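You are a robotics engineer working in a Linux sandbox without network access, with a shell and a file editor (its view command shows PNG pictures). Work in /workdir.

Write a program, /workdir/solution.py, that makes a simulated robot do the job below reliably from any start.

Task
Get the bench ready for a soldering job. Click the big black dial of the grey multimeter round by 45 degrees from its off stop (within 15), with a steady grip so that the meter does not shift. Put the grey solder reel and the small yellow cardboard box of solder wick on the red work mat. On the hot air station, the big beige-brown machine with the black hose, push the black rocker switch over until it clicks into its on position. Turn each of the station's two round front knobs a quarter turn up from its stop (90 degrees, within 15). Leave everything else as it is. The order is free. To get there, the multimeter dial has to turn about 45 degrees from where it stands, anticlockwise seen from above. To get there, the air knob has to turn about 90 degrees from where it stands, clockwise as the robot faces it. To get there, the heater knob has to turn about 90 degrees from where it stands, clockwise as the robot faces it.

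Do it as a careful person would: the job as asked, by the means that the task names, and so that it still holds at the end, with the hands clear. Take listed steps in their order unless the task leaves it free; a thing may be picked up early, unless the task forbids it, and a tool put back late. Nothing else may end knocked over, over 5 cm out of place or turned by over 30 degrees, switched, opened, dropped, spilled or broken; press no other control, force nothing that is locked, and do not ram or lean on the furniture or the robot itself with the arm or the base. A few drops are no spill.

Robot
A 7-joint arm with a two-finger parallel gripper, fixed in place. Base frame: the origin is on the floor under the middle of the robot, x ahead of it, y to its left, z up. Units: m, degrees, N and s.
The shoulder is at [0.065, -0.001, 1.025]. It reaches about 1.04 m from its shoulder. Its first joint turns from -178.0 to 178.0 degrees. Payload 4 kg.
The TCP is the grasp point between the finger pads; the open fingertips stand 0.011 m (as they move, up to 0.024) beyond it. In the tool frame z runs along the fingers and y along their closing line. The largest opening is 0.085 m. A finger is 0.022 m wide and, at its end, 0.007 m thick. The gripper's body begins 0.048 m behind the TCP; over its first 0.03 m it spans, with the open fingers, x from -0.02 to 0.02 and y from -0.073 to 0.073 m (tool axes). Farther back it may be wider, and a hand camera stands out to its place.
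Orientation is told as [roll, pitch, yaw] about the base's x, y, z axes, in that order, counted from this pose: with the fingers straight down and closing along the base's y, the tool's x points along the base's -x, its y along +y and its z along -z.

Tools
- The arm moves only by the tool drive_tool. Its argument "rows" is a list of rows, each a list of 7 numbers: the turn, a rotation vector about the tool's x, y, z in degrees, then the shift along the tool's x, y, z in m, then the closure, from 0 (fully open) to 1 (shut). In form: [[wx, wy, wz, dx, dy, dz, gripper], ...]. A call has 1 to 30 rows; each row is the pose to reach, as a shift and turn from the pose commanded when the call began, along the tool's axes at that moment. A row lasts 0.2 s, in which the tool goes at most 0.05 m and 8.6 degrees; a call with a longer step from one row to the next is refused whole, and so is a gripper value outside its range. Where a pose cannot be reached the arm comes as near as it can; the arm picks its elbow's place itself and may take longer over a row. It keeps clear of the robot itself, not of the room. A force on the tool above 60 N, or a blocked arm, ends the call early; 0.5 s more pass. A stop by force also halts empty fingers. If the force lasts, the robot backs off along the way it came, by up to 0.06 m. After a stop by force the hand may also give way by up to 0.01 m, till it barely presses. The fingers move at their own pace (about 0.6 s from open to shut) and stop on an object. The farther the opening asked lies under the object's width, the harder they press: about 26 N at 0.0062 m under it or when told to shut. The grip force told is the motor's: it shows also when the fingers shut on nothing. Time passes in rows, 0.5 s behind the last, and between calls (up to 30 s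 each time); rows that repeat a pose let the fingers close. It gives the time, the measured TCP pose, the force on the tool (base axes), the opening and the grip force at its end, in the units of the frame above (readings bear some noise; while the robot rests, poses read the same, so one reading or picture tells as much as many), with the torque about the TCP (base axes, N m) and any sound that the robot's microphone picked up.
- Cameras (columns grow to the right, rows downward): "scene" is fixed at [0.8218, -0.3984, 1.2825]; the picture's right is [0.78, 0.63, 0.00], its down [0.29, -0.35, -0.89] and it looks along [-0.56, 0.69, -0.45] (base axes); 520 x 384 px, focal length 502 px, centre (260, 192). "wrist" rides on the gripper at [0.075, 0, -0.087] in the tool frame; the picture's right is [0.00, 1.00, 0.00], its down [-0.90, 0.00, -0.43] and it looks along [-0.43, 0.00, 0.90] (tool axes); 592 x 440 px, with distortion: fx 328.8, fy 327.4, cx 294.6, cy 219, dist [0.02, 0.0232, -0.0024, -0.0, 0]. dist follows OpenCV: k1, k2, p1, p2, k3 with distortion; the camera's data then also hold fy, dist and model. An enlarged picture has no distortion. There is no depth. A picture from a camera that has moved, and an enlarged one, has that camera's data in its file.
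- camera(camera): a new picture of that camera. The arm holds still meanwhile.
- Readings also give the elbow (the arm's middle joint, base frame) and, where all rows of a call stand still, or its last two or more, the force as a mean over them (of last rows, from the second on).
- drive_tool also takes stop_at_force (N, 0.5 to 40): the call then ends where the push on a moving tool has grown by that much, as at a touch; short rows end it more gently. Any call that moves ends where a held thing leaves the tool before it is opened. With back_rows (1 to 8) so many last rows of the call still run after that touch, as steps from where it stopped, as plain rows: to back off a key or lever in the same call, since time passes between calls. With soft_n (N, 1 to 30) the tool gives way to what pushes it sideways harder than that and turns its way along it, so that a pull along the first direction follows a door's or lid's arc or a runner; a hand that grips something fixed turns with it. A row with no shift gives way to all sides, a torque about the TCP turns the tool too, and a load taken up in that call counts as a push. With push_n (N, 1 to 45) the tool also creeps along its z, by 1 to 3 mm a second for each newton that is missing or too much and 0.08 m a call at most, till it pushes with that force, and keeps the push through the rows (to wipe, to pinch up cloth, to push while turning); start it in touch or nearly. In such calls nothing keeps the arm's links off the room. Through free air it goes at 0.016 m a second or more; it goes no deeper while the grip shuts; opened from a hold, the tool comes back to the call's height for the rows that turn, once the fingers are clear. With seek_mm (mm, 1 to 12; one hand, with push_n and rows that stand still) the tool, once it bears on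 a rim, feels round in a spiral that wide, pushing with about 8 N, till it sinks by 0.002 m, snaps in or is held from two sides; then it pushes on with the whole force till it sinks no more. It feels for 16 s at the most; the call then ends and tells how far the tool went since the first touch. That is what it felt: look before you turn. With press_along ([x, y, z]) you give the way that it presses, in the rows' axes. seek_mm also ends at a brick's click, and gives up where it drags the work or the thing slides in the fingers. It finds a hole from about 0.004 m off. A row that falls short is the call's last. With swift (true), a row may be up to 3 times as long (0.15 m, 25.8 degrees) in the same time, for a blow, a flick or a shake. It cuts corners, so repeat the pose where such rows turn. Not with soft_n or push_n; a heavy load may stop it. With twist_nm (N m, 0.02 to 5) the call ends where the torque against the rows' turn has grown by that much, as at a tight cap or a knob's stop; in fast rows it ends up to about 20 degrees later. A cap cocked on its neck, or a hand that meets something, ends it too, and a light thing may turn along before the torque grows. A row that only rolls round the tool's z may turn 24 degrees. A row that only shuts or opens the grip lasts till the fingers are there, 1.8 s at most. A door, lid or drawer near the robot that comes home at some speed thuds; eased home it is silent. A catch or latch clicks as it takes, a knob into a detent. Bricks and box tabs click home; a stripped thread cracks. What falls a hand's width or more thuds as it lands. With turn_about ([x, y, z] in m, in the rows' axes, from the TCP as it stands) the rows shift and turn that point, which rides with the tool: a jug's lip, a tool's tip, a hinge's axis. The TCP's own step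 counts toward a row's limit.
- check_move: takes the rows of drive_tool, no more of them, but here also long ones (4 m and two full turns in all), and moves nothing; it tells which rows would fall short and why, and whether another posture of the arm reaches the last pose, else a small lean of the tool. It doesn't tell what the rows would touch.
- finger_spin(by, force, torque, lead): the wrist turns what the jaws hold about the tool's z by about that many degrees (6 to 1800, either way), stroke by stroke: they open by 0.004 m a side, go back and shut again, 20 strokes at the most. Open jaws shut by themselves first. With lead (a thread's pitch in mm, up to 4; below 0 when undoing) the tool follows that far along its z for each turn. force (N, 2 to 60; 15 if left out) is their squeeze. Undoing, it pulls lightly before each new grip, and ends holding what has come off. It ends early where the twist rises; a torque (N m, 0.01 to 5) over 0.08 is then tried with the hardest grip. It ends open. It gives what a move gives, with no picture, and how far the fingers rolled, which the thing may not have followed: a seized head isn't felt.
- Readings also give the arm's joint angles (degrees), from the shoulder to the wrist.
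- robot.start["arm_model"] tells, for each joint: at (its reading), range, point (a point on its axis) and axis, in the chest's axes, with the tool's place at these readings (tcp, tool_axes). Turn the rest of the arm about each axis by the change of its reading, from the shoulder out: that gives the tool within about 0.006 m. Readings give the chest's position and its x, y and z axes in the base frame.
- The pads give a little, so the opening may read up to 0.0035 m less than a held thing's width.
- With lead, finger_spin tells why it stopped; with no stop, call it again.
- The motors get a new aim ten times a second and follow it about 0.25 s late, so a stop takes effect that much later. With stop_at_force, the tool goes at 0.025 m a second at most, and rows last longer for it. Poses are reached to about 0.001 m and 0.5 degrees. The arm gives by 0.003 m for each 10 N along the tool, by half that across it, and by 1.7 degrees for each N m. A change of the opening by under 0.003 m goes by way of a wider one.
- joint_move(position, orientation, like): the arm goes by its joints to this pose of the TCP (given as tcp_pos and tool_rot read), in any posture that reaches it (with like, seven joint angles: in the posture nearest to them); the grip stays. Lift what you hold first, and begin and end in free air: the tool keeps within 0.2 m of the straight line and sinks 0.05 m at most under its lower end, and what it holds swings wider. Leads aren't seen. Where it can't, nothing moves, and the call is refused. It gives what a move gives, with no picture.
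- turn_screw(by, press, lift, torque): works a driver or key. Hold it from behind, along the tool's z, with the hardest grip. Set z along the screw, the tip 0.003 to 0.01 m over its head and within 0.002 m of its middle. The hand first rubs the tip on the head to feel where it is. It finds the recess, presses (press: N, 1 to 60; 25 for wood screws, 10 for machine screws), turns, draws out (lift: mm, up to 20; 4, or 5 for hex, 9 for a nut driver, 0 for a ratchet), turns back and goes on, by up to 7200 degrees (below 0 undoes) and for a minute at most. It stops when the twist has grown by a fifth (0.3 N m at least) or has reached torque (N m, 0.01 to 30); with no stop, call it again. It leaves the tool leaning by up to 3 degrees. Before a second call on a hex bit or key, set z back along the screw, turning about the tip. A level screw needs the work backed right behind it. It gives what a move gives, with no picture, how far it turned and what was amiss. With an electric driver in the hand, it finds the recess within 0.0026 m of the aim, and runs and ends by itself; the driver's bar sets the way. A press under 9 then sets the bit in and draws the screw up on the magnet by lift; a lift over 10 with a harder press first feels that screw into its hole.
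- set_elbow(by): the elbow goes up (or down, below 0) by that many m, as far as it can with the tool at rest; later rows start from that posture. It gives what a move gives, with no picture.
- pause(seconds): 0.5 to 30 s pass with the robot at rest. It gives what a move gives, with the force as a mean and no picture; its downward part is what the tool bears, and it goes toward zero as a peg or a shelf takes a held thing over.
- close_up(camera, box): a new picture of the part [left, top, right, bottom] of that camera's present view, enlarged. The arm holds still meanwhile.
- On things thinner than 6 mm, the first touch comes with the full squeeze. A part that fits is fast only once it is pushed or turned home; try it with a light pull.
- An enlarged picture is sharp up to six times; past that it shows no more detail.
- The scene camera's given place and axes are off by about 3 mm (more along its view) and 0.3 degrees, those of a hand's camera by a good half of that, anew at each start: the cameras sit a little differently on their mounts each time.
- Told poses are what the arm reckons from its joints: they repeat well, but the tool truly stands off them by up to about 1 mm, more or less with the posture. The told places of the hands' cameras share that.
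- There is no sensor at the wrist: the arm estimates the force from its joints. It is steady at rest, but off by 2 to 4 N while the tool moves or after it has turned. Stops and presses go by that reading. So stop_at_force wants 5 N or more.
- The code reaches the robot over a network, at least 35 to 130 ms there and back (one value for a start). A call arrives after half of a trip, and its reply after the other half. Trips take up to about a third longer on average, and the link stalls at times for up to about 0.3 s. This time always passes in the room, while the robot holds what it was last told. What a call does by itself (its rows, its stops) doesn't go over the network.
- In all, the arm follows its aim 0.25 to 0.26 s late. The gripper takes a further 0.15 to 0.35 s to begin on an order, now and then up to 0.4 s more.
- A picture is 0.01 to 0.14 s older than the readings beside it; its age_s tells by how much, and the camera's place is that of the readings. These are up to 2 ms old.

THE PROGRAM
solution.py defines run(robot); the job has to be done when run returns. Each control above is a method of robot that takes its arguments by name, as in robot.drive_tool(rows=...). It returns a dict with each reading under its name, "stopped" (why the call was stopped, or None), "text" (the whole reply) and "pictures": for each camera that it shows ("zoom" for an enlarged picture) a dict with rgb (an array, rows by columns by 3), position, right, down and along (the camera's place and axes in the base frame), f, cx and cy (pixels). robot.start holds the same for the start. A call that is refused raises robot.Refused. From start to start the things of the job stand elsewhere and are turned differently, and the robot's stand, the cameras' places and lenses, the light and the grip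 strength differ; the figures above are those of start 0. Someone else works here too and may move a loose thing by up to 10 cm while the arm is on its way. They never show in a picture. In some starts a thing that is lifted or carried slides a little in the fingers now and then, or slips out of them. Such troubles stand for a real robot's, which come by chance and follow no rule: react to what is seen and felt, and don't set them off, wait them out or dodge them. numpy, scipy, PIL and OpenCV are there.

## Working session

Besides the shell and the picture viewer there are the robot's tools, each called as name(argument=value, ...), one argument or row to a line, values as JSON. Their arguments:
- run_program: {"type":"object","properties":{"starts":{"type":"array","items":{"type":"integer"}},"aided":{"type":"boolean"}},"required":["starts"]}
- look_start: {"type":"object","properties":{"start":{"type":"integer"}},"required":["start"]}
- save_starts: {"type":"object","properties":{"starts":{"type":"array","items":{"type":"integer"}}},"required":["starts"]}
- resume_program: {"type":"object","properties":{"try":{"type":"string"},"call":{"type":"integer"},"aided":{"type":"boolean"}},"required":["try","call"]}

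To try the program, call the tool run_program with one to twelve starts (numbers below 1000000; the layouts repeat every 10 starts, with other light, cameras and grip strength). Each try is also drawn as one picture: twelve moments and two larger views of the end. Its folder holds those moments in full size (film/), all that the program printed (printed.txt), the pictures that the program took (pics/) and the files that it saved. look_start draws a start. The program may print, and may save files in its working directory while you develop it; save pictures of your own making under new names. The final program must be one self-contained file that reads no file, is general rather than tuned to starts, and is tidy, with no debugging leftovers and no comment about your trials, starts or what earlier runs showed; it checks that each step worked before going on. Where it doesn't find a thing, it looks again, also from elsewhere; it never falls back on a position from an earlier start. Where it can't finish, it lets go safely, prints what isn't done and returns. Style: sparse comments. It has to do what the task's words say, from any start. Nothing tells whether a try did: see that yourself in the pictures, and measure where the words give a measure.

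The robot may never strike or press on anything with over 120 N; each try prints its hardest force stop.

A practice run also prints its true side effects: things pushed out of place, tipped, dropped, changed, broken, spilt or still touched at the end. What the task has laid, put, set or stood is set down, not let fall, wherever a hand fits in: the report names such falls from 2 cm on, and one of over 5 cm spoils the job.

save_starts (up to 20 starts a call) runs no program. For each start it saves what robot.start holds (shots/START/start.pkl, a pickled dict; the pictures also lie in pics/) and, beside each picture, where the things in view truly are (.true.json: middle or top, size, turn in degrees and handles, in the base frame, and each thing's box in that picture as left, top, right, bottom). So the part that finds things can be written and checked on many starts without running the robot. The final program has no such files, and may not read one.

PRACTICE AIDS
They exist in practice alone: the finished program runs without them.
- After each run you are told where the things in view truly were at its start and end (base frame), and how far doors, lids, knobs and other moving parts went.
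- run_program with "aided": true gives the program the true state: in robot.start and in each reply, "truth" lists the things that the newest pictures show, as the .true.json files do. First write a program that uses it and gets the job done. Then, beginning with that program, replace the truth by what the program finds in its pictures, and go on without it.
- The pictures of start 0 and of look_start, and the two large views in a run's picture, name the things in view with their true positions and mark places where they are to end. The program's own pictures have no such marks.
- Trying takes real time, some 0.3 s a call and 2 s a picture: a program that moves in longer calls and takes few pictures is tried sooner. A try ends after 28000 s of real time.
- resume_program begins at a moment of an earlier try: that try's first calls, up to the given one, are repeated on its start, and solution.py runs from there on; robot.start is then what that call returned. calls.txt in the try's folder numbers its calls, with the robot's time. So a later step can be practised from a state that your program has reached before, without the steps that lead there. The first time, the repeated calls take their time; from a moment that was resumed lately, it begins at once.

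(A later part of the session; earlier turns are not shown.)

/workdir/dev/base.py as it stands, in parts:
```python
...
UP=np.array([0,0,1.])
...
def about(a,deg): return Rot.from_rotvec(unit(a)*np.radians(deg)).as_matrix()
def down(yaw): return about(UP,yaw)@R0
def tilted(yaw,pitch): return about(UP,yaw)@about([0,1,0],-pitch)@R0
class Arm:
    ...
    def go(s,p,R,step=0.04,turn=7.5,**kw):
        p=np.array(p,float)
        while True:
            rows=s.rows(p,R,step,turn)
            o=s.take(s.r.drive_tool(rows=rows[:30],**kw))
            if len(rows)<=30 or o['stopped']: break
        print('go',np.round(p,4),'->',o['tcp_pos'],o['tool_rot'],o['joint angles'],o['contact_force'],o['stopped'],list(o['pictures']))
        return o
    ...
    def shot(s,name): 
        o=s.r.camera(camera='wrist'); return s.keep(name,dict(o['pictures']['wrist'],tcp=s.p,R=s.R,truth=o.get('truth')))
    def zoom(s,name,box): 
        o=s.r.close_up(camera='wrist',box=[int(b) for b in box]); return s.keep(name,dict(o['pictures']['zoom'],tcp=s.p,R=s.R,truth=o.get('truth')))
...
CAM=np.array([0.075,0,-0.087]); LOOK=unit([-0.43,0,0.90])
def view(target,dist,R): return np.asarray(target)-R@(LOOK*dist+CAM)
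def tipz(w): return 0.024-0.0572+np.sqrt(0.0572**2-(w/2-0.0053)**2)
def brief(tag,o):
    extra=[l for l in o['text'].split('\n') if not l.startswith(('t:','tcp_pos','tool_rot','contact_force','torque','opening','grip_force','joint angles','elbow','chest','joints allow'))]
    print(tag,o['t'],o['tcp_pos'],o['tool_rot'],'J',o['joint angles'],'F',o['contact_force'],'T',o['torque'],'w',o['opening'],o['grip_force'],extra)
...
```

View /workdir/pics/m.png

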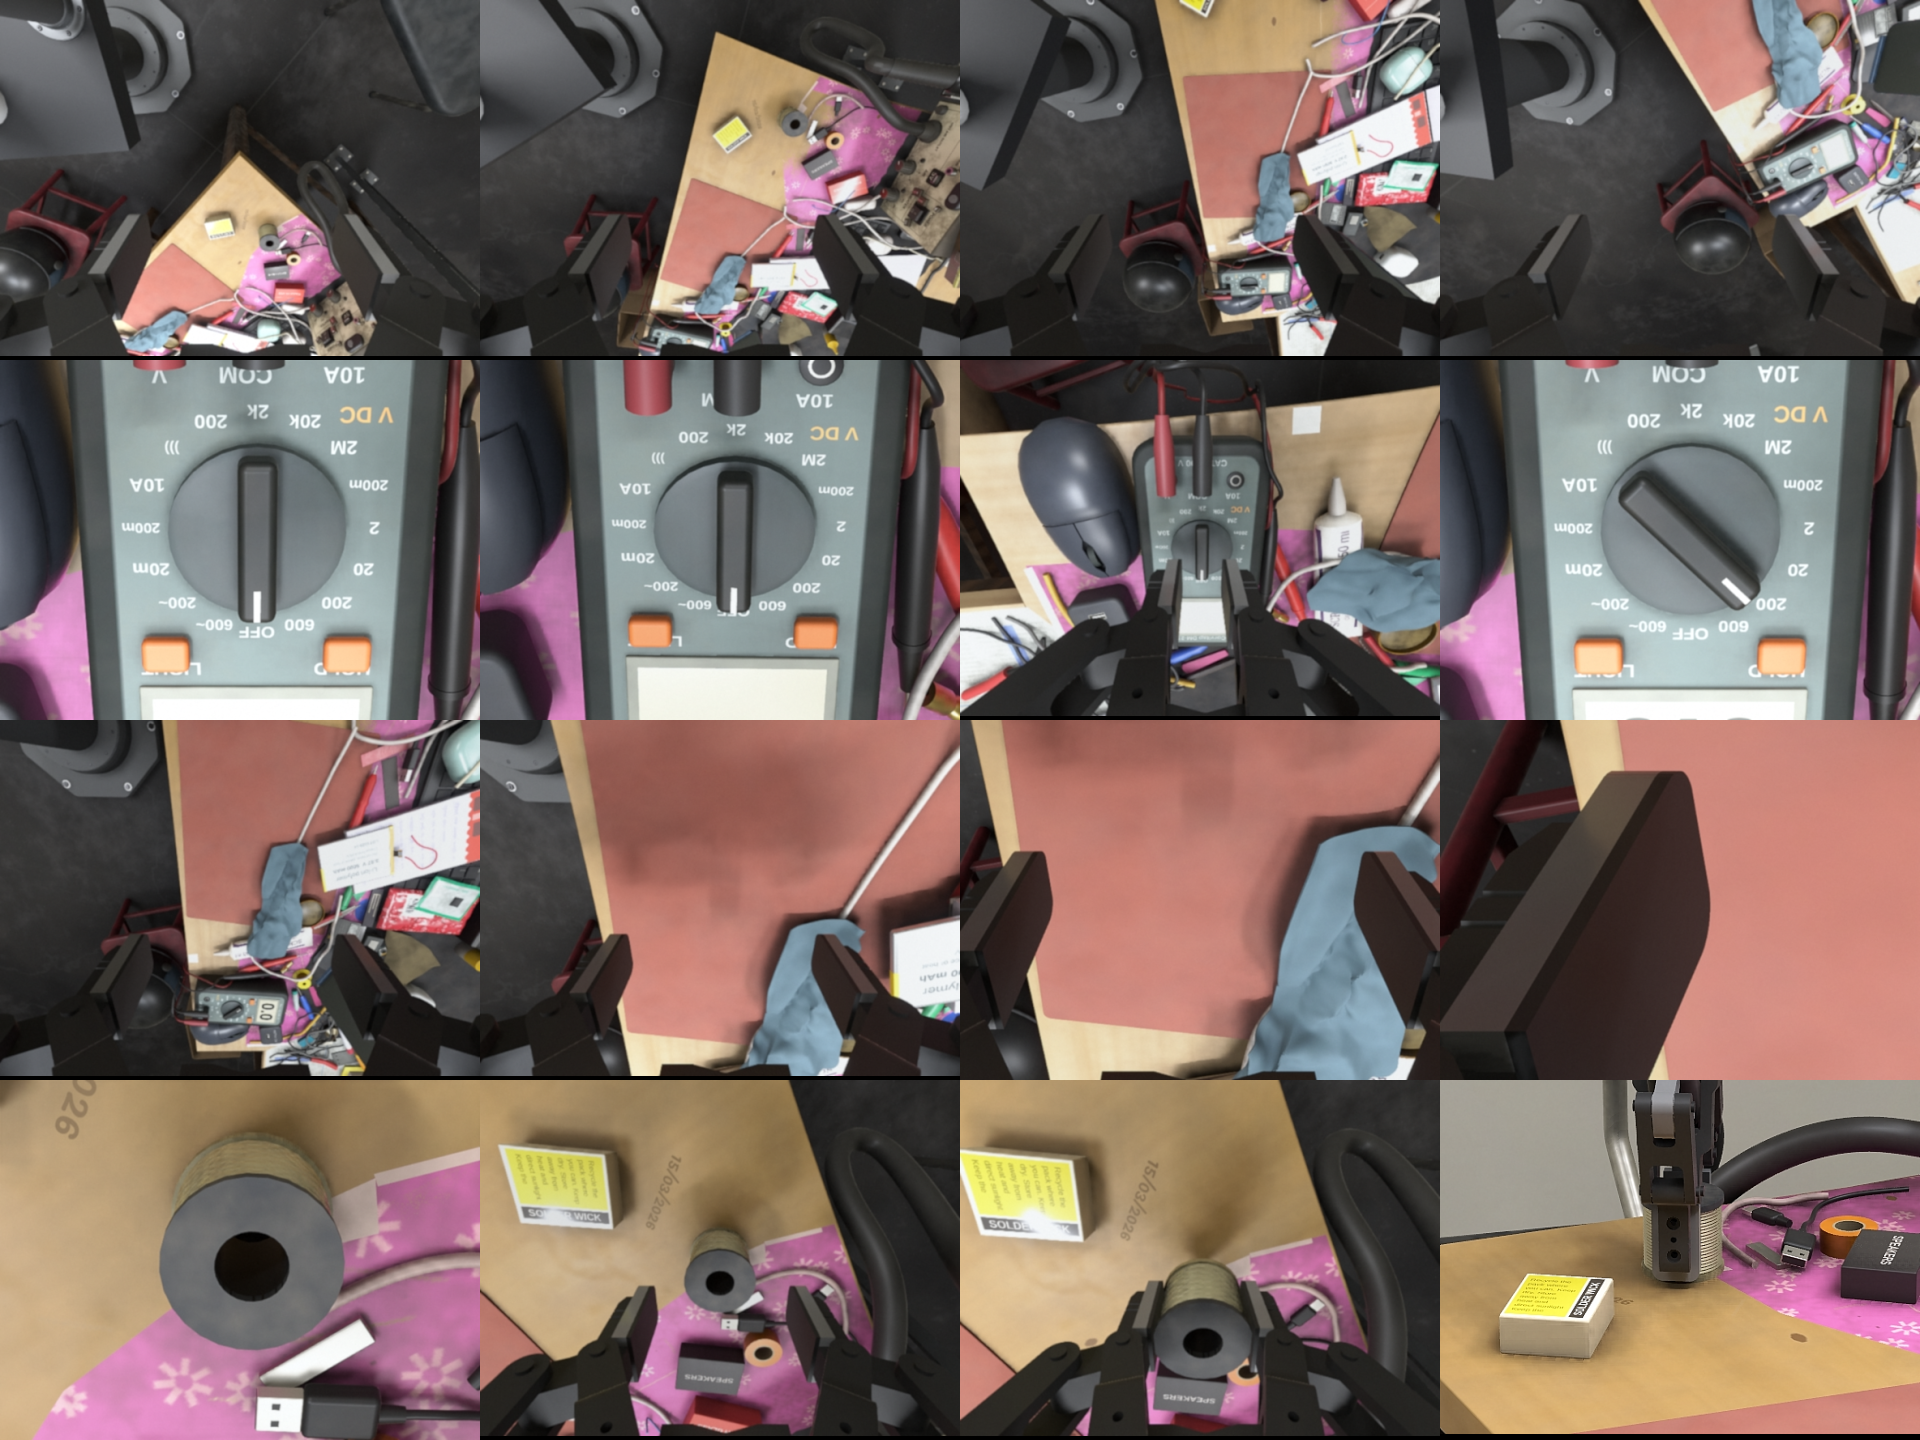

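```bash
cd /workdir; cat > dev/ex5.py <<'E'
def run(robot):
    a=Arm(robot)
    T={t['name']:t for t in robot.start['truth']}
    def like(p,yaw):
        az=np.degrees(np.arctan2(p[1],p[0]-0.06)); return [float(az),25,0,85,0,70,float((yaw-az)%360-180)]
    def zm(name,P,rad):
        cam=a.p+a.R@CAM; d=a.R.T@(P-cam); z=d@LOOK; u=294.6+328.8*d[1]/z; v=219+327.4*(d@[-.9026,0,-.4305])/z; w=max(328.8*rad/z,37)
        a.zoom(name,[max(u-w*4/3,0),max(v-w,0),min(u+w*4/3,592),min(v+w,440)])
    dial=np.array(T['multimeter dial']['pivot']); heat=np.array(T['heater knob']['pivot']); air=np.array(T['air knob']['pivot']); mid=(heat+air)/2
    for i,az in enumerate((70,45,20,-5)):
        p=about(UP,az)@[0.34,0,1.1]+[0.06,0,0]; R=about(UP,az)@about([0,1,0],-18)@down(-90)
        if i==0: a.jm(p,R,like(p,az-90))
        else: a.go(p,R)
        a.shot(f'sv{i}')
    m=np.array(T['red work mat']['top'])
    a.go(m+[0,0,0.25],down(-70)); 
    a.go(m+[0,0,0.15]-.05*down(-70)[:,1],down(-70)); a.shot('m0')
    a.go(m+[0,0,0.15]+.05*down(-70)[:,1],down(-70)); a.shot('m1')
    for name in('solder reel','yellow solder wick box'):
        c=np.array(T[name]['centre']); c[2]=T[name]['foot_top_z'][1]
        a.go(c*[1,1,0]+[0,0,.92],down(0)); a.shot(name[:3]+'0'); zm(name[:3]+'z',c,0.05)
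    a.go(a.p*[1,1,0]+[0,0,1.02],a.R)
    n=about(UP,48.6)[:,0]; k=mid+0.03*UP-0.015*n
    for i,(dy,pitch,d) in enumerate(((0,25,0.32),(-20,40,0.25),(20,40,0.25))):
        R=tilted(48.6+dy,pitch); P=view(k,d,R)
        if i==0: a.jm(P,R,[35,30,-40,95,50,40,130])
        else: a.go(P,R)
        zm(f'st{i}',k,0.06 if i else 0.09)
    a.go(view(k,0.35,tilted(48.6,25)),tilted(48.6,25))
    a.jm(dial+[0,0,0.25],down(40),like(dial,40))
    a.go(dial+[0,0,0.11]+.04*a.R[:,1],down(40)); zm('d0',dial,0.05)
    a.go(dial+[0,0,0.11]-.04*a.R[:,1],down(40)); zm('d1',dial,0.05)
E
cat dev/base.py dev/ex5.py | sed "s/^def brief(tag,o):/def brief(tag,o):\n    if not o['stopped'] and len(o['text'].split('\\\\n'))<=12: return/" > solution.py; grep -n -A2 "def brief" solution.py
```

```text
41:def brief(tag,o):
42-    if not o['stopped'] and len(o['text'].split('\n'))<=12: return
43-    extra=[l for l in o['text'].split('\n') if not l.startswith(('t:','tcp_pos','tool_rot','contact_force','torque','opening','grip_force','joint angles','elbow','chest','joints allow'))]
```

run_program(
  starts=[0,1,2,3,4,5,6,7,8,9,11,13],
  aided=true,
)

```text
start 0: the program ran to its end; ended at 49 s after 32 calls; force stops 0; side effects: none; picture: runs/006_start0/film.png
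truly, at the start (base frame, m): multimeter dial middle [0.577, 0.047, 0.801], turned to 0.0 degrees (shut 0.0, open 225.0); solder reel middle [0.19, 0.438, 0.778], turned -17.0 degrees; red work mat top [0.396, 0.242, 0.762], turned -45.0 degrees; yellow solder wick box middle [0.303, 0.424, 0.769], turned 94.0 degrees; hot air station power switch middle [0.443, 0.586, 0.843], turned to -11.0 degrees (shut -11.0, open 11.0); air knob middle [0.402, 0.617, 0.784], turned to 0.0 degrees (shut 0.0, open 240.0); heater knob middle [0.443, 0.582, 0.784], turned to 0.0 degrees (shut 0.0, open 240.0); steel shim middle [0.275, 0.512, 0.761], turned -44.0 degrees; black USB plug middle [0.288, 0.519, 0.765], turned 100.0 degrees; old grey cable middle [0.255, 0.549, 0.763]; cut-off black phone plug middle [0.26, 0.561, 0.763], turned -28.0 degrees; black spares box middle [0.337, 0.501, 0.768], turned -85.0 degrees; heat tape roll middle [0.308, 0.536, 0.766], turned -45.0 degrees; short black cable middle [0.289, 0.586, 0.762]; hot air hose middle [0.217, 0.606, 0.751]; hot air gun middle [0.305, 0.707, 0.885], turned -131.0 degrees
truly, at the end (base frame, m): multimeter dial middle [0.577, 0.047, 0.801], turned to 0.0 degrees (shut 0.0, open 225.0); solder reel middle [0.19, 0.438, 0.778], turned -17.0 degrees; red work mat top [0.396, 0.242, 0.762], turned -45.0 degrees; hot air station power switch middle [0.443, 0.586, 0.843], turned to -11.0 degrees (shut -11.0, open 11.0); air knob middle [0.402, 0.617, 0.784], turned to 0.0 degrees (shut 0.0, open 240.0); heater knob middle [0.443, 0.582, 0.784], turned to 0.0 degrees (shut 0.0, open 240.0); multimeter light button middle [0.612, 0.05, 0.799], slid to -0.0 (shut 0.0, open 0.002); left mouse button middle [0.619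, 0.004, 0.786], turned to -0.0 degrees (shut 0.0, open 1.0); multimeter hold button middle [0.586, 0.081, 0.799], slid to -0.0 (shut 0.0, open 0.002); mouse wheel middle [0.63, 0.0, 0.782], turned to 0.0 degrees (shut 0.0, open 360.0); right mouse button middle [0.636, -0.01, 0.786], turned to -0.0 degrees (shut 0.0, open 1.0); multimeter middle [0.582, 0.051, 0.787], turned -50.0 degrees; computer mouse middle [0.612, -0.022, 0.777], turned -38.0 degrees; black test lead middle [0.512, 0.001, 0.787]; black USB power pack middle [0.684, 0.034, 0.771], turned -37.0 degrees; black test probe middle [0.574, 0.11, 0.769], turned -136.0 degrees
truly, parts that move: multimeter dial turns from 0 (shut) to 225 (open) degrees: 0 at the start, 0 to 0 on the way, 0 at the end; hot air station power switch turns from -11 (shut) to 11 (open) degrees: -11 at the start, -11 to -11 on the way, -11 at the end; air knob turns from 0 (shut) to 240 (open) degrees: 0 at the start, 0 to 0 on the way, 0 at the end; heater knob turns from 0 (shut) to 240 (open) degrees: 0 at the start, 0 to 0 on the way, 0 at the end; multimeter hold button slides from 0 (shut) to 2 (open) mm: -0 at the start, -0 to -0 on the way, -0 at the end; multimeter light button slides from 0 (shut) to 2 (open) mm: -0 at the start, -0 to -0 on the way, -0 at the end; left mouse button turns from 0 (shut) to 1 (open) degrees: -0 at the start, -0 to -0 on the way, -0 at the end; mouse wheel turns from 0 (shut) to 360 (open) degrees: 0 at the start, 0 to 0 on the way, 0 at the end

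start 1: the program ran to its end; ended at 43 s after 32 calls; force stops 0; side effects: none; picture: runs/006_start1/film.png
truly, at the start (base frame, m): multimeter dial middle [0.683, 0.011, 0.801], turned to 0.0 degrees (shut 0.0, open 225.0); solder reel middle [0.347, 0.452, 0.778], turned -48.0 degrees; red work mat top [0.502, 0.206, 0.762], turned -45.0 degrees; yellow solder wick box middle [0.321, 0.361, 0.769], turned 9.0 degrees; hot air station power switch middle [0.549, 0.551, 0.843], turned to -11.0 degrees (shut -11.0, open 11.0); air knob middle [0.508, 0.582, 0.784], turned to 0.0 degrees (shut 0.0, open 240.0); heater knob middle [0.549, 0.547, 0.784], turned to 0.0 degrees (shut 0.0, open 240.0)
truly, at the end (base frame, m): multimeter dial middle [0.683, 0.011, 0.801], turned to 0.0 degrees (shut 0.0, open 225.0); solder reel middle [0.347, 0.452, 0.778], turned -48.0 degrees; red work mat top [0.502, 0.206, 0.762], turned -45.0 degrees; yellow solder wick box middle [0.321, 0.361, 0.769], turned 9.0 degrees; hot air station power switch middle [0.549, 0.551, 0.843], turned to -11.0 degrees (shut -11.0, open 11.0); air knob middle [0.508, 0.582, 0.784], turned to 0.0 degrees (shut 0.0, open 240.0); multimeter light button middle [0.718, 0.015, 0.799], slid to -0.0 (shut 0.0, open 0.002); left mouse button middle [0.725, -0.031, 0.786], turned to -0.0 degrees (shut 0.0, open 1.0); multimeter hold button middle [0.692, 0.045, 0.799], slid to -0.0 (shut 0.0, open 0.002); mouse wheel middle [0.736, -0.035, 0.782], turned to 0.0 degrees (shut 0.0, open 360.0); right mouse button middle [0.742, -0.046, 0.786], turned to -0.0 degrees (shut 0.0, open 1.0); multimeter middle [0.688, 0.016, 0.787], turned -50.0 degrees; computer mouse middle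 [0.718, -0.057, 0.777], turned -38.0 degrees; black test lead middle [0.618, -0.034, 0.787]; black USB power pack middle [0.79, -0.001, 0.771], turned -37.0 degrees; black test probe middle [0.68, 0.074, 0.769], turned -136.0 degrees
truly, parts that move: multimeter dial turns from 0 (shut) to 225 (open) degrees: 0 at the start, 0 to 0 on the way, 0 at the end; hot air station power switch turns from -11 (shut) to 11 (open) degrees: -11 at the start, -11 to -11 on the way, -11 at the end; air knob turns from 0 (shut) to 240 (open) degrees: 0 at the start, 0 to 0 on the way, 0 at the end; heater knob turns from 0 (shut) to 240 (open) degrees: 0 at the start, 0 to 0 on the way, 0 at the end; multimeter hold button slides from 0 (shut) to 2 (open) mm: -0 at the start, -0 to -0 on the way, -0 at the end; multimeter light button slides from 0 (shut) to 2 (open) mm: -0 at the start, -0 to -0 on the way, -0 at the end; battery connector turns from 0 (shut) to 70 (open) degrees: 40 at the start, 40 to 40 on the way, 40 at the end; left mouse button turns from 0 (shut) to 1 (open) degrees: -0 at the start, -0 to -0 on the way, -0 at the end

start 2: the program ran to its end; ended at 42 s after 32 calls; force stops 0; side effects: none; picture: runs/006_start2/film.png
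truly, at the start (base frame, m): multimeter dial middle [0.612, 0.011, 0.801], turned to 0.0 degrees (shut 0.0, open 225.0); solder reel middle [0.27, 0.365, 0.778], turned 12.0 degrees; red work mat top [0.432, 0.206, 0.762], turned -45.0 degrees; yellow solder wick box middle [0.208, 0.39, 0.769], turned -37.0 degrees; hot air station power switch middle [0.479, 0.551, 0.843], turned to -11.0 degrees (shut -11.0, open 11.0); air knob middle [0.438, 0.582, 0.784], turned to 0.0 degrees (shut 0.0, open 240.0); heater knob middle [0.478, 0.547, 0.784], turned to 0.0 degrees (shut 0.0, open 240.0)
truly, at the end (base frame, m): multimeter dial middle [0.612, 0.011, 0.801], turned to 0.0 degrees (shut 0.0, open 225.0); solder reel middle [0.27, 0.365, 0.778], turned 12.0 degrees; red work mat top [0.432, 0.206, 0.762], turned -45.0 degrees; yellow solder wick box middle [0.208, 0.39, 0.769], turned -37.0 degrees; hot air station power switch middle [0.479, 0.551, 0.843], turned to -11.0 degrees (shut -11.0, open 11.0); air knob middle [0.438, 0.582, 0.784], turned to 0.0 degrees (shut 0.0, open 240.0); heater knob middle [0.478, 0.547, 0.784], turned to 0.0 degrees (shut 0.0, open 240.0); multimeter light button middle [0.647, 0.015, 0.799], slid to -0.0 (shut 0.0, open 0.002); left mouse button middle [0.654, -0.031, 0.786], turned to -0.0 degrees (shut 0.0, open 1.0); multimeter hold button middle [0.621, 0.045, 0.799], slid to -0.0 (shut 0.0, open 0.002); mouse wheel middle [0.665, -0.035, 0.782], turned to 0.0 degrees (shut 0.0, open 360.0); right mouse button middle [0.671, -0.046, 0.786], turned to -0.0 degrees (shut 0.0, open 1.0); multimeter middle [0.617, 0.016, 0.787], turned -50.0 degrees; computer mouse middle [0.648, -0.057, 0.777], turned -38.0 degrees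; black test lead middle [0.548, -0.034, 0.787]; black USB power pack middle [0.719, -0.001, 0.771], turned -37.0 degrees
truly, parts that move: multimeter dial turns from 0 (shut) to 225 (open) degrees: 0 at the start, 0 to 0 on the way, 0 at the end; hot air station power switch turns from -11 (shut) to 11 (open) degrees: -11 at the start, -11 to -11 on the way, -11 at the end; air knob turns from 0 (shut) to 240 (open) degrees: 0 at the start, 0 to 0 on the way, 0 at the end; heater knob turns from 0 (shut) to 240 (open) degrees: 0 at the start, 0 to 0 on the way, 0 at the end; multimeter hold button slides from 0 (shut) to 2 (open) mm: -0 at the start, -0 to -0 on the way, -0 at the end; multimeter light button slides from 0 (shut) to 2 (open) mm: -0 at the start, -0 to -0 on the way, -0 at the end; left mouse button turns from 0 (shut) to 1 (open) degrees: -0 at the start, -0 to -0 on the way, -0 at the end; battery connector turns from 0 (shut) to 70 (open) degrees: 40 at the start, 40 to 40 on the way, 40 at the end

start 3: the program ran to its end; ended at 41 s after 32 calls; force stops 0; side effects: none; picture: runs/006_start3/film.png
truly, at the start (base frame, m): multimeter dial middle [0.612, -0.059, 0.801], turned to 0.0 degrees (shut 0.0, open 225.0); solder reel middle [0.266, 0.253, 0.778], turned 91.0 degrees; red work mat top [0.432, 0.136, 0.762], turned -45.0 degrees; yellow solder wick box middle [0.179, 0.339, 0.769], turned 18.0 degrees; hot air station power switch middle [0.479, 0.48, 0.843], turned to -11.0 degrees (shut -11.0, open 11.0); air knob middle [0.438, 0.511, 0.784], turned to 0.0 degrees (shut 0.0, open 240.0); heater knob middle [0.478, 0.476, 0.784], turned to 0.0 degrees (shut 0.0, open 240.0); dark blue phone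 middle [0.668, 0.114, 0.903], turned -75.0 degrees; red rubber work mat middle [0.462, 0.159, 0.761], turned -45.0 degrees; white phone battery middle [0.553, 0.221, 0.782], turned -119.0 degrees; blue-grey rag middle [0.535, 0.107, 0.775], its own corners [[0.469, 0.157, 0.774], [0.552, 0.031, 0.778], [0.611, 0.056, 0.769], [0.504, 0.188, 0.77]], 86% lying open; red hook probe middle [0.506, 0.268, 0.768], turned -55.0 degrees; battery connector middle [0.579, 0.261, 0.788], turned to 40.0 degrees (shut 0.0, open 70.0); looped white cable middle [0.557, 0.125, 0.771]; flux tin middle [0.576, 0.129, 0.768], turned -45.0 degrees; red tape liner middle [0.481, 0.318, 0.762], turned -114.0 degrees
truly, at the end (base frame, m): multimeter dial middle [0.612, -0.059, 0.801], turned to 0.0 degrees (shut 0.0, open 225.0); solder reel middle [0.266, 0.253, 0.778], turned 91.0 degrees; red work mat top [0.432, 0.136, 0.762], turned -45.0 degrees; yellow solder wick box middle [0.179, 0.339, 0.769], turned 18.0 degrees; hot air station power switch middle [0.479, 0.48, 0.843], turned to -11.0 degrees (shut -11.0, open 11.0); air knob middle [0.438, 0.511, 0.784], turned to 0.0 degrees (shut 0.0, open 240.0); heater knob middle [0.478, 0.476, 0.784], turned to 0.0 degrees (shut 0.0, open 240.0); multimeter light button middle [0.647, -0.056, 0.799], slid to -0.0 (shut 0.0, open 0.002); left mouse button middle [0.654, -0.102, 0.786], turned to -0.0 degrees (shut 0.0, open 1.0); multimeter hold button middle [0.621, -0.025, 0.799], slid to -0.0 (shut 0.0, open 0.002); mouse wheel middle [0.665, -0.106, 0.782], turned to 0.0 degrees (shut 0.0, open 360.0); right mouse button middle [0.671, -0.117, 0.786], turned to -0.0 degrees (shut 0.0, open 1.0); multimeter middle [0.617, -0.055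, 0.787], turned -50.0 degrees; computer mouse middle [0.648, -0.128, 0.777], turned -38.0 degrees; black test lead middle [0.548, -0.105, 0.787]; black USB power pack middle [0.719, -0.072, 0.771], turned -37.0 degrees
truly, parts that move: multimeter dial turns from 0 (shut) to 225 (open) degrees: 0 at the start, 0 to 0 on the way, 0 at the end; hot air station power switch turns from -11 (shut) to 11 (open) degrees: -11 at the start, -11 to -11 on the way, -11 at the end; air knob turns from 0 (shut) to 240 (open) degrees: 0 at the start, 0 to 0 on the way, 0 at the end; heater knob turns from 0 (shut) to 240 (open) degrees: 0 at the start, 0 to 0 on the way, 0 at the end; battery connector turns from 0 (shut) to 70 (open) degrees: 40 at the start, 40 to 40 on the way, 40 at the end; multimeter hold button slides from 0 (shut) to 2 (open) mm: -0 at the start, -0 to -0 on the way, -0 at the end; multimeter light button slides from 0 (shut) to 2 (open) mm: -0 at the start, -0 to -0 on the way, -0 at the end; left mouse button turns from 0 (shut) to 1 (open) degrees: -0 at the start, -0 to -0 on the way, -0 at the end

start 4: the program ran to its end; ended at 45 s after 32 calls; force stops 0; side effects: none; picture: runs/006_start4/film.png
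truly, at the start (base frame, m): multimeter dial middle [0.612, -0.059, 0.801], turned to 0.0 degrees (shut 0.0, open 225.0); solder reel middle [0.261, 0.33, 0.778], turned -129.0 degrees; red work mat top [0.432, 0.136, 0.762], turned -45.0 degrees; yellow solder wick box middle [0.317, 0.273, 0.769], turned -36.0 degrees; hot air station power switch middle [0.479, 0.48, 0.843], turned to -11.0 degrees (shut -11.0, open 11.0); air knob middle [0.438, 0.511, 0.784], turned to 0.0 degrees (shut 0.0, open 240.0); heater knob middle [0.478, 0.476, 0.784], turned to 0.0 degrees (shut 0.0, open 240.0); black spares box middle [0.372, 0.395, 0.768], turned -85.0 degrees; black USB plug middle [0.324, 0.413, 0.765], turned 100.0 degrees; amber screw box middle [0.527, 0.516, 0.905], turned -23.0 degrees; steel shim middle [0.311, 0.406, 0.761], turned -44.0 degrees; heat tape roll middle [0.344, 0.43, 0.766], turned -45.0 degrees; hot air gun middle [0.34, 0.601, 0.885], turned -131.0 degrees; thin blue wire middle [0.456, 0.381, 0.773]; old grey cable middle [0.291, 0.443, 0.763]; red spares box middle [0.438, 0.419, 0.769], turned -97.0 degrees
truly, at the end (base frame, m): multimeter dial middle [0.612, -0.059, 0.801], turned to 0.0 degrees (shut 0.0, open 225.0); solder reel middle [0.261, 0.33, 0.778], turned -129.0 degrees; red work mat top [0.432, 0.136, 0.762], turned -45.0 degrees; yellow solder wick box middle [0.317, 0.273, 0.769], turned -36.0 degrees; hot air station power switch middle [0.479, 0.48, 0.843], turned to -11.0 degrees (shut -11.0, open 11.0); air knob middle [0.438, 0.511, 0.784], turned to 0.0 degrees (shut 0.0, open 240.0); heater knob middle [0.478, 0.476, 0.784], turned to 0.0 degrees (shut 0.0, open 240.0); multimeter light button middle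 [0.647, -0.056, 0.799], slid to -0.0 (shut 0.0, open 0.002); left mouse button middle [0.654, -0.102, 0.786], turned to -0.0 degrees (shut 0.0, open 1.0); multimeter hold button middle [0.621, -0.025, 0.799], slid to -0.0 (shut 0.0, open 0.002); mouse wheel middle [0.665, -0.106, 0.782], turned to 0.0 degrees (shut 0.0, open 360.0); right mouse button middle [0.671, -0.117, 0.786], turned to -0.0 degrees (shut 0.0, open 1.0); multimeter middle [0.617, -0.055, 0.787], turned -50.0 degrees; computer mouse middle [0.648, -0.128, 0.777], turned -38.0 degrees; black test lead middle [0.548, -0.105, 0.787]; black USB power pack middle [0.719, -0.072, 0.771], turned -37.0 degrees
truly, parts that move: multimeter dial turns from 0 (shut) to 225 (open) degrees: 0 at the start, 0 to 0 on the way, 0 at the end; hot air station power switch turns from -11 (shut) to 11 (open) degrees: -11 at the start, -11 to -11 on the way, -11 at the end; air knob turns from 0 (shut) to 240 (open) degrees: 0 at the start, 0 to 0 on the way, 0 at the end; heater knob turns from 0 (shut) to 240 (open) degrees: 0 at the start, 0 to 0 on the way, 0 at the end; multimeter hold button slides from 0 (shut) to 2 (open) mm: -0 at the start, -0 to -0 on the way, -0 at the end; multimeter light button slides from 0 (shut) to 2 (open) mm: -0 at the start, -0 to -0 on the way, -0 at the end; battery connector turns from 0 (shut) to 70 (open) degrees: 40 at the start, 40 to 40 on the way, 40 at the end; left mouse button turns from 0 (shut) to 1 (open) degrees: -0 at the start, -0 to -0 on the way, -0 at the end

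start 5: the program ran to its end; ended at 39 s after 32 calls; force stops 0; side effects: none; picture: runs/006_start5/film.png
truly, at the start (base frame, m): multimeter dial middle [0.612, 0.011, 0.801], turned to 0.0 degrees (shut 0.0, open 225.0); solder reel middle [0.24, 0.427, 0.778], turned 130.0 degrees; red work mat top [0.432, 0.206, 0.762], turned -45.0 degrees; yellow solder wick box middle [0.165, 0.4, 0.769], turned -153.0 degrees; hot air station power switch middle [0.479, 0.55, 0.843], turned to -11.0 degrees (shut -11.0, open 11.0); air knob middle [0.438, 0.582, 0.784], turned to 0.0 degrees (shut 0.0, open 240.0); heater knob middle [0.478, 0.547, 0.784], turned to 0.0 degrees (shut 0.0, open 240.0); steel shim middle [0.311, 0.477, 0.761], turned -44.0 degrees; black USB plug middle [0.324, 0.484, 0.765], turned 100.0 degrees; black spares box middle [0.373, 0.465, 0.768], turned -85.0 degrees; old grey cable middle [0.291, 0.514, 0.763]; heat tape roll middle [0.344, 0.501, 0.766], turned -45.0 degrees; cut-off black phone plug middle [0.296, 0.525, 0.763], turned -28.0 degrees; hot air gun middle [0.341, 0.672, 0.885], turned -131.0 degrees; short black cable middle [0.324, 0.551, 0.762]; thin blue wire middle [0.456, 0.452, 0.773]
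truly, at the end (base frame, m): multimeter dial middle [0.612, 0.011, 0.801], turned to 0.0 degrees (shut 0.0, open 225.0); solder reel middle [0.24, 0.427, 0.778], turned 130.0 degrees; red work mat top [0.432, 0.206, 0.762], turned -45.0 degrees; yellow solder wick box middle [0.165, 0.4, 0.769], turned -153.0 degrees; hot air station power switch middle [0.479, 0.55, 0.843], turned to -11.0 degrees (shut -11.0, open 11.0); air knob middle [0.438, 0.582, 0.784], turned to 0.0 degrees (shut 0.0, open 240.0); heater knob middle [0.478, 0.547, 0.784], turned to 0.0 degrees (shut 0.0, open 240.0); multimeter light button middle [0.647, 0.014, 0.799], slid to -0.0 (shut 0.0, open 0.002); left mouse button middle [0.654, -0.032, 0.786], turned to -0.0 degrees (shut 0.0, open 1.0); multimeter hold button middle [0.621, 0.045, 0.799], slid to -0.0 (shut 0.0, open 0.002); right mouse button middle [0.671, -0.046, 0.786], turned to -0.0 degrees (shut 0.0, open 1.0); mouse wheel middle [0.665, -0.036, 0.782], turned to 0.0 degrees (shut 0.0, open 360.0); multimeter middle [0.617, 0.016, 0.787], turned -50.0 degrees; computer mouse middle [0.648, -0.058, 0.777], turned -38.0 degrees; black test lead middle [0.548, -0.034, 0.787]; black USB power pack middle [0.719, -0.001, 0.771], turned -37.0 degrees
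truly, parts that move: multimeter dial turns from 0 (shut) to 225 (open) degrees: 0 at the start, 0 to 0 on the way, 0 at the end; hot air station power switch turns from -11 (shut) to 11 (open) degrees: -11 at the start, -11 to -11 on the way, -11 at the end; air knob turns from 0 (shut) to 240 (open) degrees: 0 at the start, 0 to 0 on the way, 0 at the end; heater knob turns from 0 (shut) to 240 (open) degrees: 0 at the start, 0 to 0 on the way, 0 at the end; multimeter hold button slides from 0 (shut) to 2 (open) mm: -0 at the start, -0 to -0 on the way, -0 at the end; multimeter light button slides from 0 (shut) to 2 (open) mm: -0 at the start, -0 to -0 on the way, -0 at the end; left mouse button turns from 0 (shut) to 1 (open) degrees: -0 at the start, -0 to -0 on the way, -0 at the end; battery connector turns from 0 (shut) to 70 (open) degrees: 40 at the start, 40 to 40 on the way, 40 at the end

start 6: the program ran to its end; ended at 47 s after 32 calls; force stops 0; side effects: none; picture: runs/006_start6/film.png
truly, at the start (base frame, m): multimeter dial middle [0.577, 0.046, 0.801], turned to 0.0 degrees (shut 0.0, open 225.0); solder reel middle [0.3, 0.426, 0.778], turned 38.0 degrees; red work mat top [0.396, 0.242, 0.762], turned -45.0 degrees; yellow solder wick box middle [0.219, 0.403, 0.769], turned -21.0 degrees; hot air station power switch middle [0.444, 0.586, 0.843], turned to -11.0 degrees (shut -11.0, open 11.0); air knob middle [0.403, 0.617, 0.784], turned to 0.0 degrees (shut 0.0, open 240.0); heater knob middle [0.443, 0.582, 0.784], turned to 0.0 degrees (shut 0.0, open 240.0); black spares box middle [0.337, 0.501, 0.768], turned -85.0 degrees; black USB plug middle [0.288, 0.519, 0.765], turned 100.0 degrees; steel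 shim middle [0.276, 0.512, 0.761], turned -44.0 degrees; heat tape roll middle [0.309, 0.536, 0.766], turned -45.0 degrees; old grey cable middle [0.255, 0.549, 0.763]; thin blue wire middle [0.421, 0.487, 0.773]; cut-off black phone plug middle [0.26, 0.561, 0.763], turned -28.0 degrees; red tape liner middle [0.446, 0.424, 0.762], turned -115.0 degrees; red spares box middle [0.403, 0.525, 0.769], turned -97.0 degrees
truly, at the end (base frame, m): multimeter dial middle [0.577, 0.046, 0.801], turned to 0.0 degrees (shut 0.0, open 225.0); solder reel middle [0.3, 0.426, 0.778], turned 38.0 degrees; red work mat top [0.396, 0.242, 0.762], turned -45.0 degrees; yellow solder wick box middle [0.219, 0.403, 0.769], turned -21.0 degrees; hot air station power switch middle [0.444, 0.586, 0.843], turned to -11.0 degrees (shut -11.0, open 11.0); air knob middle [0.403, 0.617, 0.784], turned to 0.0 degrees (shut 0.0, open 240.0); heater knob middle [0.443, 0.582, 0.784], turned to 0.0 degrees (shut 0.0, open 240.0); multimeter light button middle [0.612, 0.05, 0.799], slid to -0.0 (shut 0.0, open 0.002); left mouse button middle [0.619, 0.004, 0.786], turned to -0.0 degrees (shut 0.0, open 1.0); multimeter hold button middle [0.586, 0.08, 0.799], slid to -0.0 (shut 0.0, open 0.002); mouse wheel middle [0.63, 0.0, 0.782], turned to 0.0 degrees (shut 0.0, open 360.0); right mouse button middle [0.636, -0.011, 0.786], turned to -0.0 degrees (shut 0.0, open 1.0); multimeter middle [0.582, 0.051, 0.787], turned -50.0 degrees; computer mouse middle [0.612, -0.022, 0.777], turned -38.0 degrees; black test lead middle [0.512, 0.001, 0.787]; black USB power pack middle [0.684, 0.034, 0.771], turned -37.0 degrees
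truly, parts that move: multimeter dial turns from 0 (shut) to 225 (open) degrees: 0 at the start, 0 to 0 on the way, 0 at the end; hot air station power switch turns from -11 (shut) to 11 (open) degrees: -11 at the start, -11 to -11 on the way, -11 at the end; air knob turns from 0 (shut) to 240 (open) degrees: 0 at the start, 0 to 0 on the way, 0 at the end; heater knob turns from 0 (shut) to 240 (open) degrees: 0 at the start, 0 to 0 on the way, 0 at the end; multimeter hold button slides from 0 (shut) to 2 (open) mm: -0 at the start, -0 to -0 on the way, -0 at the end; multimeter light button slides from 0 (shut) to 2 (open) mm: -0 at the start, -0 to -0 on the way, -0 at the end; left mouse button turns from 0 (shut) to 1 (open) degrees: -0 at the start, -0 to -0 on the way, -0 at the end; mouse wheel turns from 0 (shut) to 360 (open) degrees: 0 at the start, 0 to 0 on the way, 0 at the end

start 7: the program ran to its end; ended at 45 s after 32 calls; force stops 0; side effects: none; picture: runs/006_start7/film.png
truly, at the start (base frame, m): multimeter dial middle [0.612, 0.011, 0.801], turned to 0.0 degrees (shut 0.0, open 225.0); solder reel middle [0.257, 0.306, 0.778], turned -153.0 degrees; red work mat top [0.432, 0.206, 0.762], turned -45.0 degrees; yellow solder wick box middle [0.189, 0.381, 0.769], turned 21.0 degrees; hot air station power switch middle [0.479, 0.55, 0.843], turned to -11.0 degrees (shut -11.0, open 11.0); air knob middle [0.438, 0.582, 0.784], turned to 0.0 degrees (shut 0.0, open 240.0); heater knob middle [0.478, 0.547, 0.784], turned to 0.0 degrees (shut 0.0, open 240.0); black test lead middle [0.548, -0.034, 0.787]; glue tube cap middle [0.537, 0.062, 0.772], turned -126.0 degrees; multimeter hold button middle [0.621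, 0.045, 0.799], slid to -0.0 (shut 0.0, open 0.002); dark blue phone middle [0.668, 0.184, 0.903], turned -75.0 degrees; multimeter light button middle [0.647, 0.014, 0.799], slid to -0.0 (shut 0.0, open 0.002); multimeter middle [0.617, 0.016, 0.787], turned -50.0 degrees; black test probe middle [0.61, 0.074, 0.769], turned -136.0 degrees; screen glue tube middle [0.575, 0.115, 0.771], turned -126.0 degrees; blue-grey rag middle [0.535, 0.177, 0.775], its own corners [[0.469, 0.227, 0.774], [0.552, 0.102, 0.778], [0.611, 0.126, 0.769], [0.504, 0.258, 0.77]], 86% lying open
truly, at the end (base frame, m): multimeter dial middle [0.612, 0.011, 0.801], turned to 0.0 degrees (shut 0.0, open 225.0); solder reel middle [0.257, 0.306, 0.778], turned -153.0 degrees; red work mat top [0.432, 0.206, 0.762], turned -45.0 degrees; yellow solder wick box middle [0.189, 0.381, 0.769], turned 21.0 degrees; hot air station power switch middle [0.479, 0.55, 0.843], turned to -11.0 degrees (shut -11.0, open 11.0); air knob middle [0.438, 0.582, 0.784], turned to 0.0 degrees (shut 0.0, open 240.0); heater knob middle [0.478, 0.547, 0.784], turned to 0.0 degrees (shut 0.0, open 240.0); multimeter light button middle [0.647, 0.014, 0.799], slid to -0.0 (shut 0.0, open 0.002); left mouse button middle [0.654, -0.032, 0.786], turned to -0.0 degrees (shut 0.0, open 1.0); multimeter hold button middle [0.621, 0.045, 0.799], slid to -0.0 (shut 0.0, open 0.002); mouse wheel middle [0.665, -0.036, 0.782], turned to 0.0 degrees (shut 0.0, open 360.0); right mouse button middle [0.671, -0.046, 0.786], turned to -0.0 degrees (shut 0.0, open 1.0); multimeter middle [0.617, 0.016, 0.787], turned -50.0 degrees; computer mouse middle [0.648, -0.058, 0.777], turned -38.0 degrees; black test lead middle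 [0.548, -0.034, 0.787]; black USB power pack middle [0.719, -0.001, 0.771], turned -37.0 degrees
truly, parts that move: multimeter dial turns from 0 (shut) to 225 (open) degrees: 0 at the start, 0 to 0 on the way, 0 at the end; hot air station power switch turns from -11 (shut) to 11 (open) degrees: -11 at the start, -11 to -11 on the way, -11 at the end; air knob turns from 0 (shut) to 240 (open) degrees: 0 at the start, 0 to 0 on the way, 0 at the end; heater knob turns from 0 (shut) to 240 (open) degrees: 0 at the start, 0 to 0 on the way, 0 at the end; multimeter hold button slides from 0 (shut) to 2 (open) mm: -0 at the start, -0 to -0 on the way, -0 at the end; multimeter light button slides from 0 (shut) to 2 (open) mm: -0 at the start, -0 to -0 on the way, -0 at the end; left mouse button turns from 0 (shut) to 1 (open) degrees: -0 at the start, -0 to -0 on the way, -0 at the end; battery connector turns from 0 (shut) to 70 (open) degrees: 40 at the start, 40 to 40 on the way, 40 at the end

start 8: the program ran to its end; ended at 42 s after 32 calls; force stops 0; side effects: none; picture: runs/006_start8/film.png
truly, at the start (base frame, m): multimeter dial middle [0.541, 0.011, 0.801], turned to 0.0 degrees (shut 0.0, open 225.0); solder reel middle [0.153, 0.32, 0.778], turned 138.0 degrees; red work mat top [0.361, 0.206, 0.762], turned -45.0 degrees; yellow solder wick box middle [0.197, 0.366, 0.769], turned -44.0 degrees; hot air station power switch middle [0.408, 0.551, 0.843], turned to -11.0 degrees (shut -11.0, open 11.0); air knob middle [0.367, 0.582, 0.784], turned to 0.0 degrees (shut 0.0, open 240.0); heater knob middle [0.407, 0.547, 0.784], turned to 0.0 degrees (shut 0.0, open 240.0); steel shim middle [0.24, 0.477, 0.761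], turned -44.0 degrees; black USB plug middle [0.253, 0.484, 0.765], turned 100.0 degrees; old grey cable middle [0.22, 0.514, 0.763]; cut-off black phone plug middle [0.225, 0.525, 0.763], turned -28.0 degrees; hot air gun middle [0.27, 0.672, 0.885], turned -131.0 degrees; heat tape roll middle [0.273, 0.501, 0.766], turned -45.0 degrees; black spares box middle [0.302, 0.465, 0.768], turned -85.0 degrees
truly, at the end (base frame, m): multimeter dial middle [0.541, 0.011, 0.801], turned to 0.0 degrees (shut 0.0, open 225.0); solder reel middle [0.153, 0.32, 0.778], turned 138.0 degrees; red work mat top [0.361, 0.206, 0.762], turned -45.0 degrees; yellow solder wick box middle [0.197, 0.366, 0.769], turned -44.0 degrees; hot air station power switch middle [0.408, 0.551, 0.843], turned to -11.0 degrees (shut -11.0, open 11.0); air knob middle [0.367, 0.582, 0.784], turned to 0.0 degrees (shut 0.0, open 240.0); heater knob middle [0.407, 0.547, 0.784], turned to 0.0 degrees (shut 0.0, open 240.0); multimeter light button middle [0.576, 0.015, 0.799], slid to -0.0 (shut 0.0, open 0.002); left mouse button middle [0.583, -0.032, 0.786], turned to -0.0 degrees (shut 0.0, open 1.0); multimeter hold button middle [0.551, 0.045, 0.799], slid to -0.0 (shut 0.0, open 0.002); mouse wheel middle [0.594, -0.035, 0.782], turned to 0.0 degrees (shut 0.0, open 360.0); right mouse button middle [0.601, -0.046, 0.786], turned to -0.0 degrees (shut 0.0, open 1.0); multimeter middle [0.547, 0.016, 0.787], turned -50.0 degrees; computer mouse middle [0.577, -0.057, 0.777], turned -38.0 degrees; black test lead middle [0.477, -0.034, 0.787]; black USB power pack middle [0.649, -0.001, 0.771], turned -37.0 degrees
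truly, parts that move: multimeter dial turns from 0 (shut) to 225 (open) degrees: 0 at the start, 0 to 0 on the way, 0 at the end; hot air station power switch turns from -11 (shut) to 11 (open) degrees: -11 at the start, -11 to -11 on the way, -11 at the end; air knob turns from 0 (shut) to 240 (open) degrees: 0 at the start, 0 to 0 on the way, 0 at the end; heater knob turns from 0 (shut) to 240 (open) degrees: 0 at the start, 0 to 0 on the way, 0 at the end; battery connector turns from 0 (shut) to 70 (open) degrees: 40 at the start, 40 to 40 on the way, 40 at the end; multimeter hold button slides from 0 (shut) to 2 (open) mm: -0 at the start, -0 to -0 on the way, -0 at the end; multimeter light button slides from 0 (shut) to 2 (open) mm: -0 at the start, -0 to -0 on the way, -0 at the end; left mouse button turns from 0 (shut) to 1 (open) degrees: -0 at the start, -0 to -0 on the way, -0 at the end

start 9: the program ran to its end; ended at 44 s after 32 calls; force stops 0; side effects: none; picture: runs/006_start9/film.png
truly, at the start (base frame, m): multimeter dial middle [0.612, -0.06, 0.801], turned to 0.0 degrees (shut 0.0, open 225.0); solder reel middle [0.223, 0.342, 0.778], turned -127.0 degrees; red work mat top [0.432, 0.136, 0.762], turned -45.0 degrees; yellow solder wick box middle [0.233, 0.245, 0.769], turned 30.0 degrees; hot air station power switch middle [0.479, 0.48, 0.843], turned to -11.0 degrees (shut -11.0, open 11.0); air knob middle [0.438, 0.511, 0.784], turned to 0.0 degrees (shut 0.0, open 240.0); heater knob middle [0.478, 0.476, 0.784], turned to 0.0 degrees (shut 0.0, open 240.0); dark blue phone middle [0.668, 0.114, 0.903], turned -75.0 degrees; blue-grey rag middle [0.535, 0.106, 0.775], its own corners [[0.469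, 0.157, 0.774], [0.552, 0.031, 0.778], [0.611, 0.056, 0.769], [0.504, 0.188, 0.77]], 86% lying open; glue tube cap middle [0.537, -0.009, 0.772], turned -126.0 degrees; looped white cable middle [0.557, 0.125, 0.771]; red rubber work mat middle [0.463, 0.159, 0.761], turned -45.0 degrees; screen glue tube middle [0.575, 0.045, 0.771], turned -126.0 degrees; multimeter hold button middle [0.621, -0.026, 0.799], slid to -0.0 (shut 0.0, open 0.002); flux tin middle [0.576, 0.129, 0.768], turned -45.0 degrees; phone stand middle [0.671, 0.115, 0.835], turned -75.0 degrees
truly, at the end (base frame, m): multimeter dial middle [0.612, -0.06, 0.801], turned to 0.0 degrees (shut 0.0, open 225.0); solder reel middle [0.223, 0.342, 0.778], turned -127.0 degrees; red work mat top [0.432, 0.136, 0.762], turned -45.0 degrees; yellow solder wick box middle [0.233, 0.245, 0.769], turned 30.0 degrees; hot air station power switch middle [0.479, 0.48, 0.843], turned to -11.0 degrees (shut -11.0, open 11.0); air knob middle [0.438, 0.511, 0.784], turned to 0.0 degrees (shut 0.0, open 240.0); heater knob middle [0.478, 0.476, 0.784], turned to 0.0 degrees (shut 0.0, open 240.0); multimeter light button middle [0.647, -0.056, 0.799], slid to -0.0 (shut 0.0, open 0.002); left mouse button middle [0.654, -0.102, 0.786], turned to -0.0 degrees (shut 0.0, open 1.0); multimeter hold button middle [0.621, -0.026, 0.799], slid to -0.0 (shut 0.0, open 0.002); mouse wheel middle [0.665, -0.106, 0.782], turned to 0.0 degrees (shut 0.0, open 360.0); right mouse button middle [0.671, -0.117, 0.786], turned to -0.0 degrees (shut 0.0, open 1.0); multimeter middle [0.617, -0.055, 0.787], turned -50.0 degrees; computer mouse middle [0.648, -0.128, 0.777], turned -38.0 degrees; black test lead middle [0.548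, -0.105, 0.787]; black USB power pack middle [0.719, -0.072, 0.771], turned -37.0 degrees
truly, parts that move: multimeter dial turns from 0 (shut) to 225 (open) degrees: 0 at the start, 0 to 0 on the way, 0 at the end; hot air station power switch turns from -11 (shut) to 11 (open) degrees: -11 at the start, -11 to -11 on the way, -11 at the end; air knob turns from 0 (shut) to 240 (open) degrees: 0 at the start, 0 to 0 on the way, 0 at the end; heater knob turns from 0 (shut) to 240 (open) degrees: 0 at the start, 0 to 0 on the way, 0 at the end; multimeter hold button slides from 0 (shut) to 2 (open) mm: -0 at the start, -0 to -0 on the way, -0 at the end; multimeter light button slides from 0 (shut) to 2 (open) mm: -0 at the start, -0 to -0 on the way, -0 at the end; left mouse button turns from 0 (shut) to 1 (open) degrees: -0 at the start, -0 to -0 on the way, -0 at the end; mouse wheel turns from 0 (shut) to 360 (open) degrees: 0 at the start, 0 to 0 on the way, 0 at the end

start 11: the program ran to its end; ended at 41 s after 32 calls; force stops 0; side effects: none; picture: runs/006_start11/film.png
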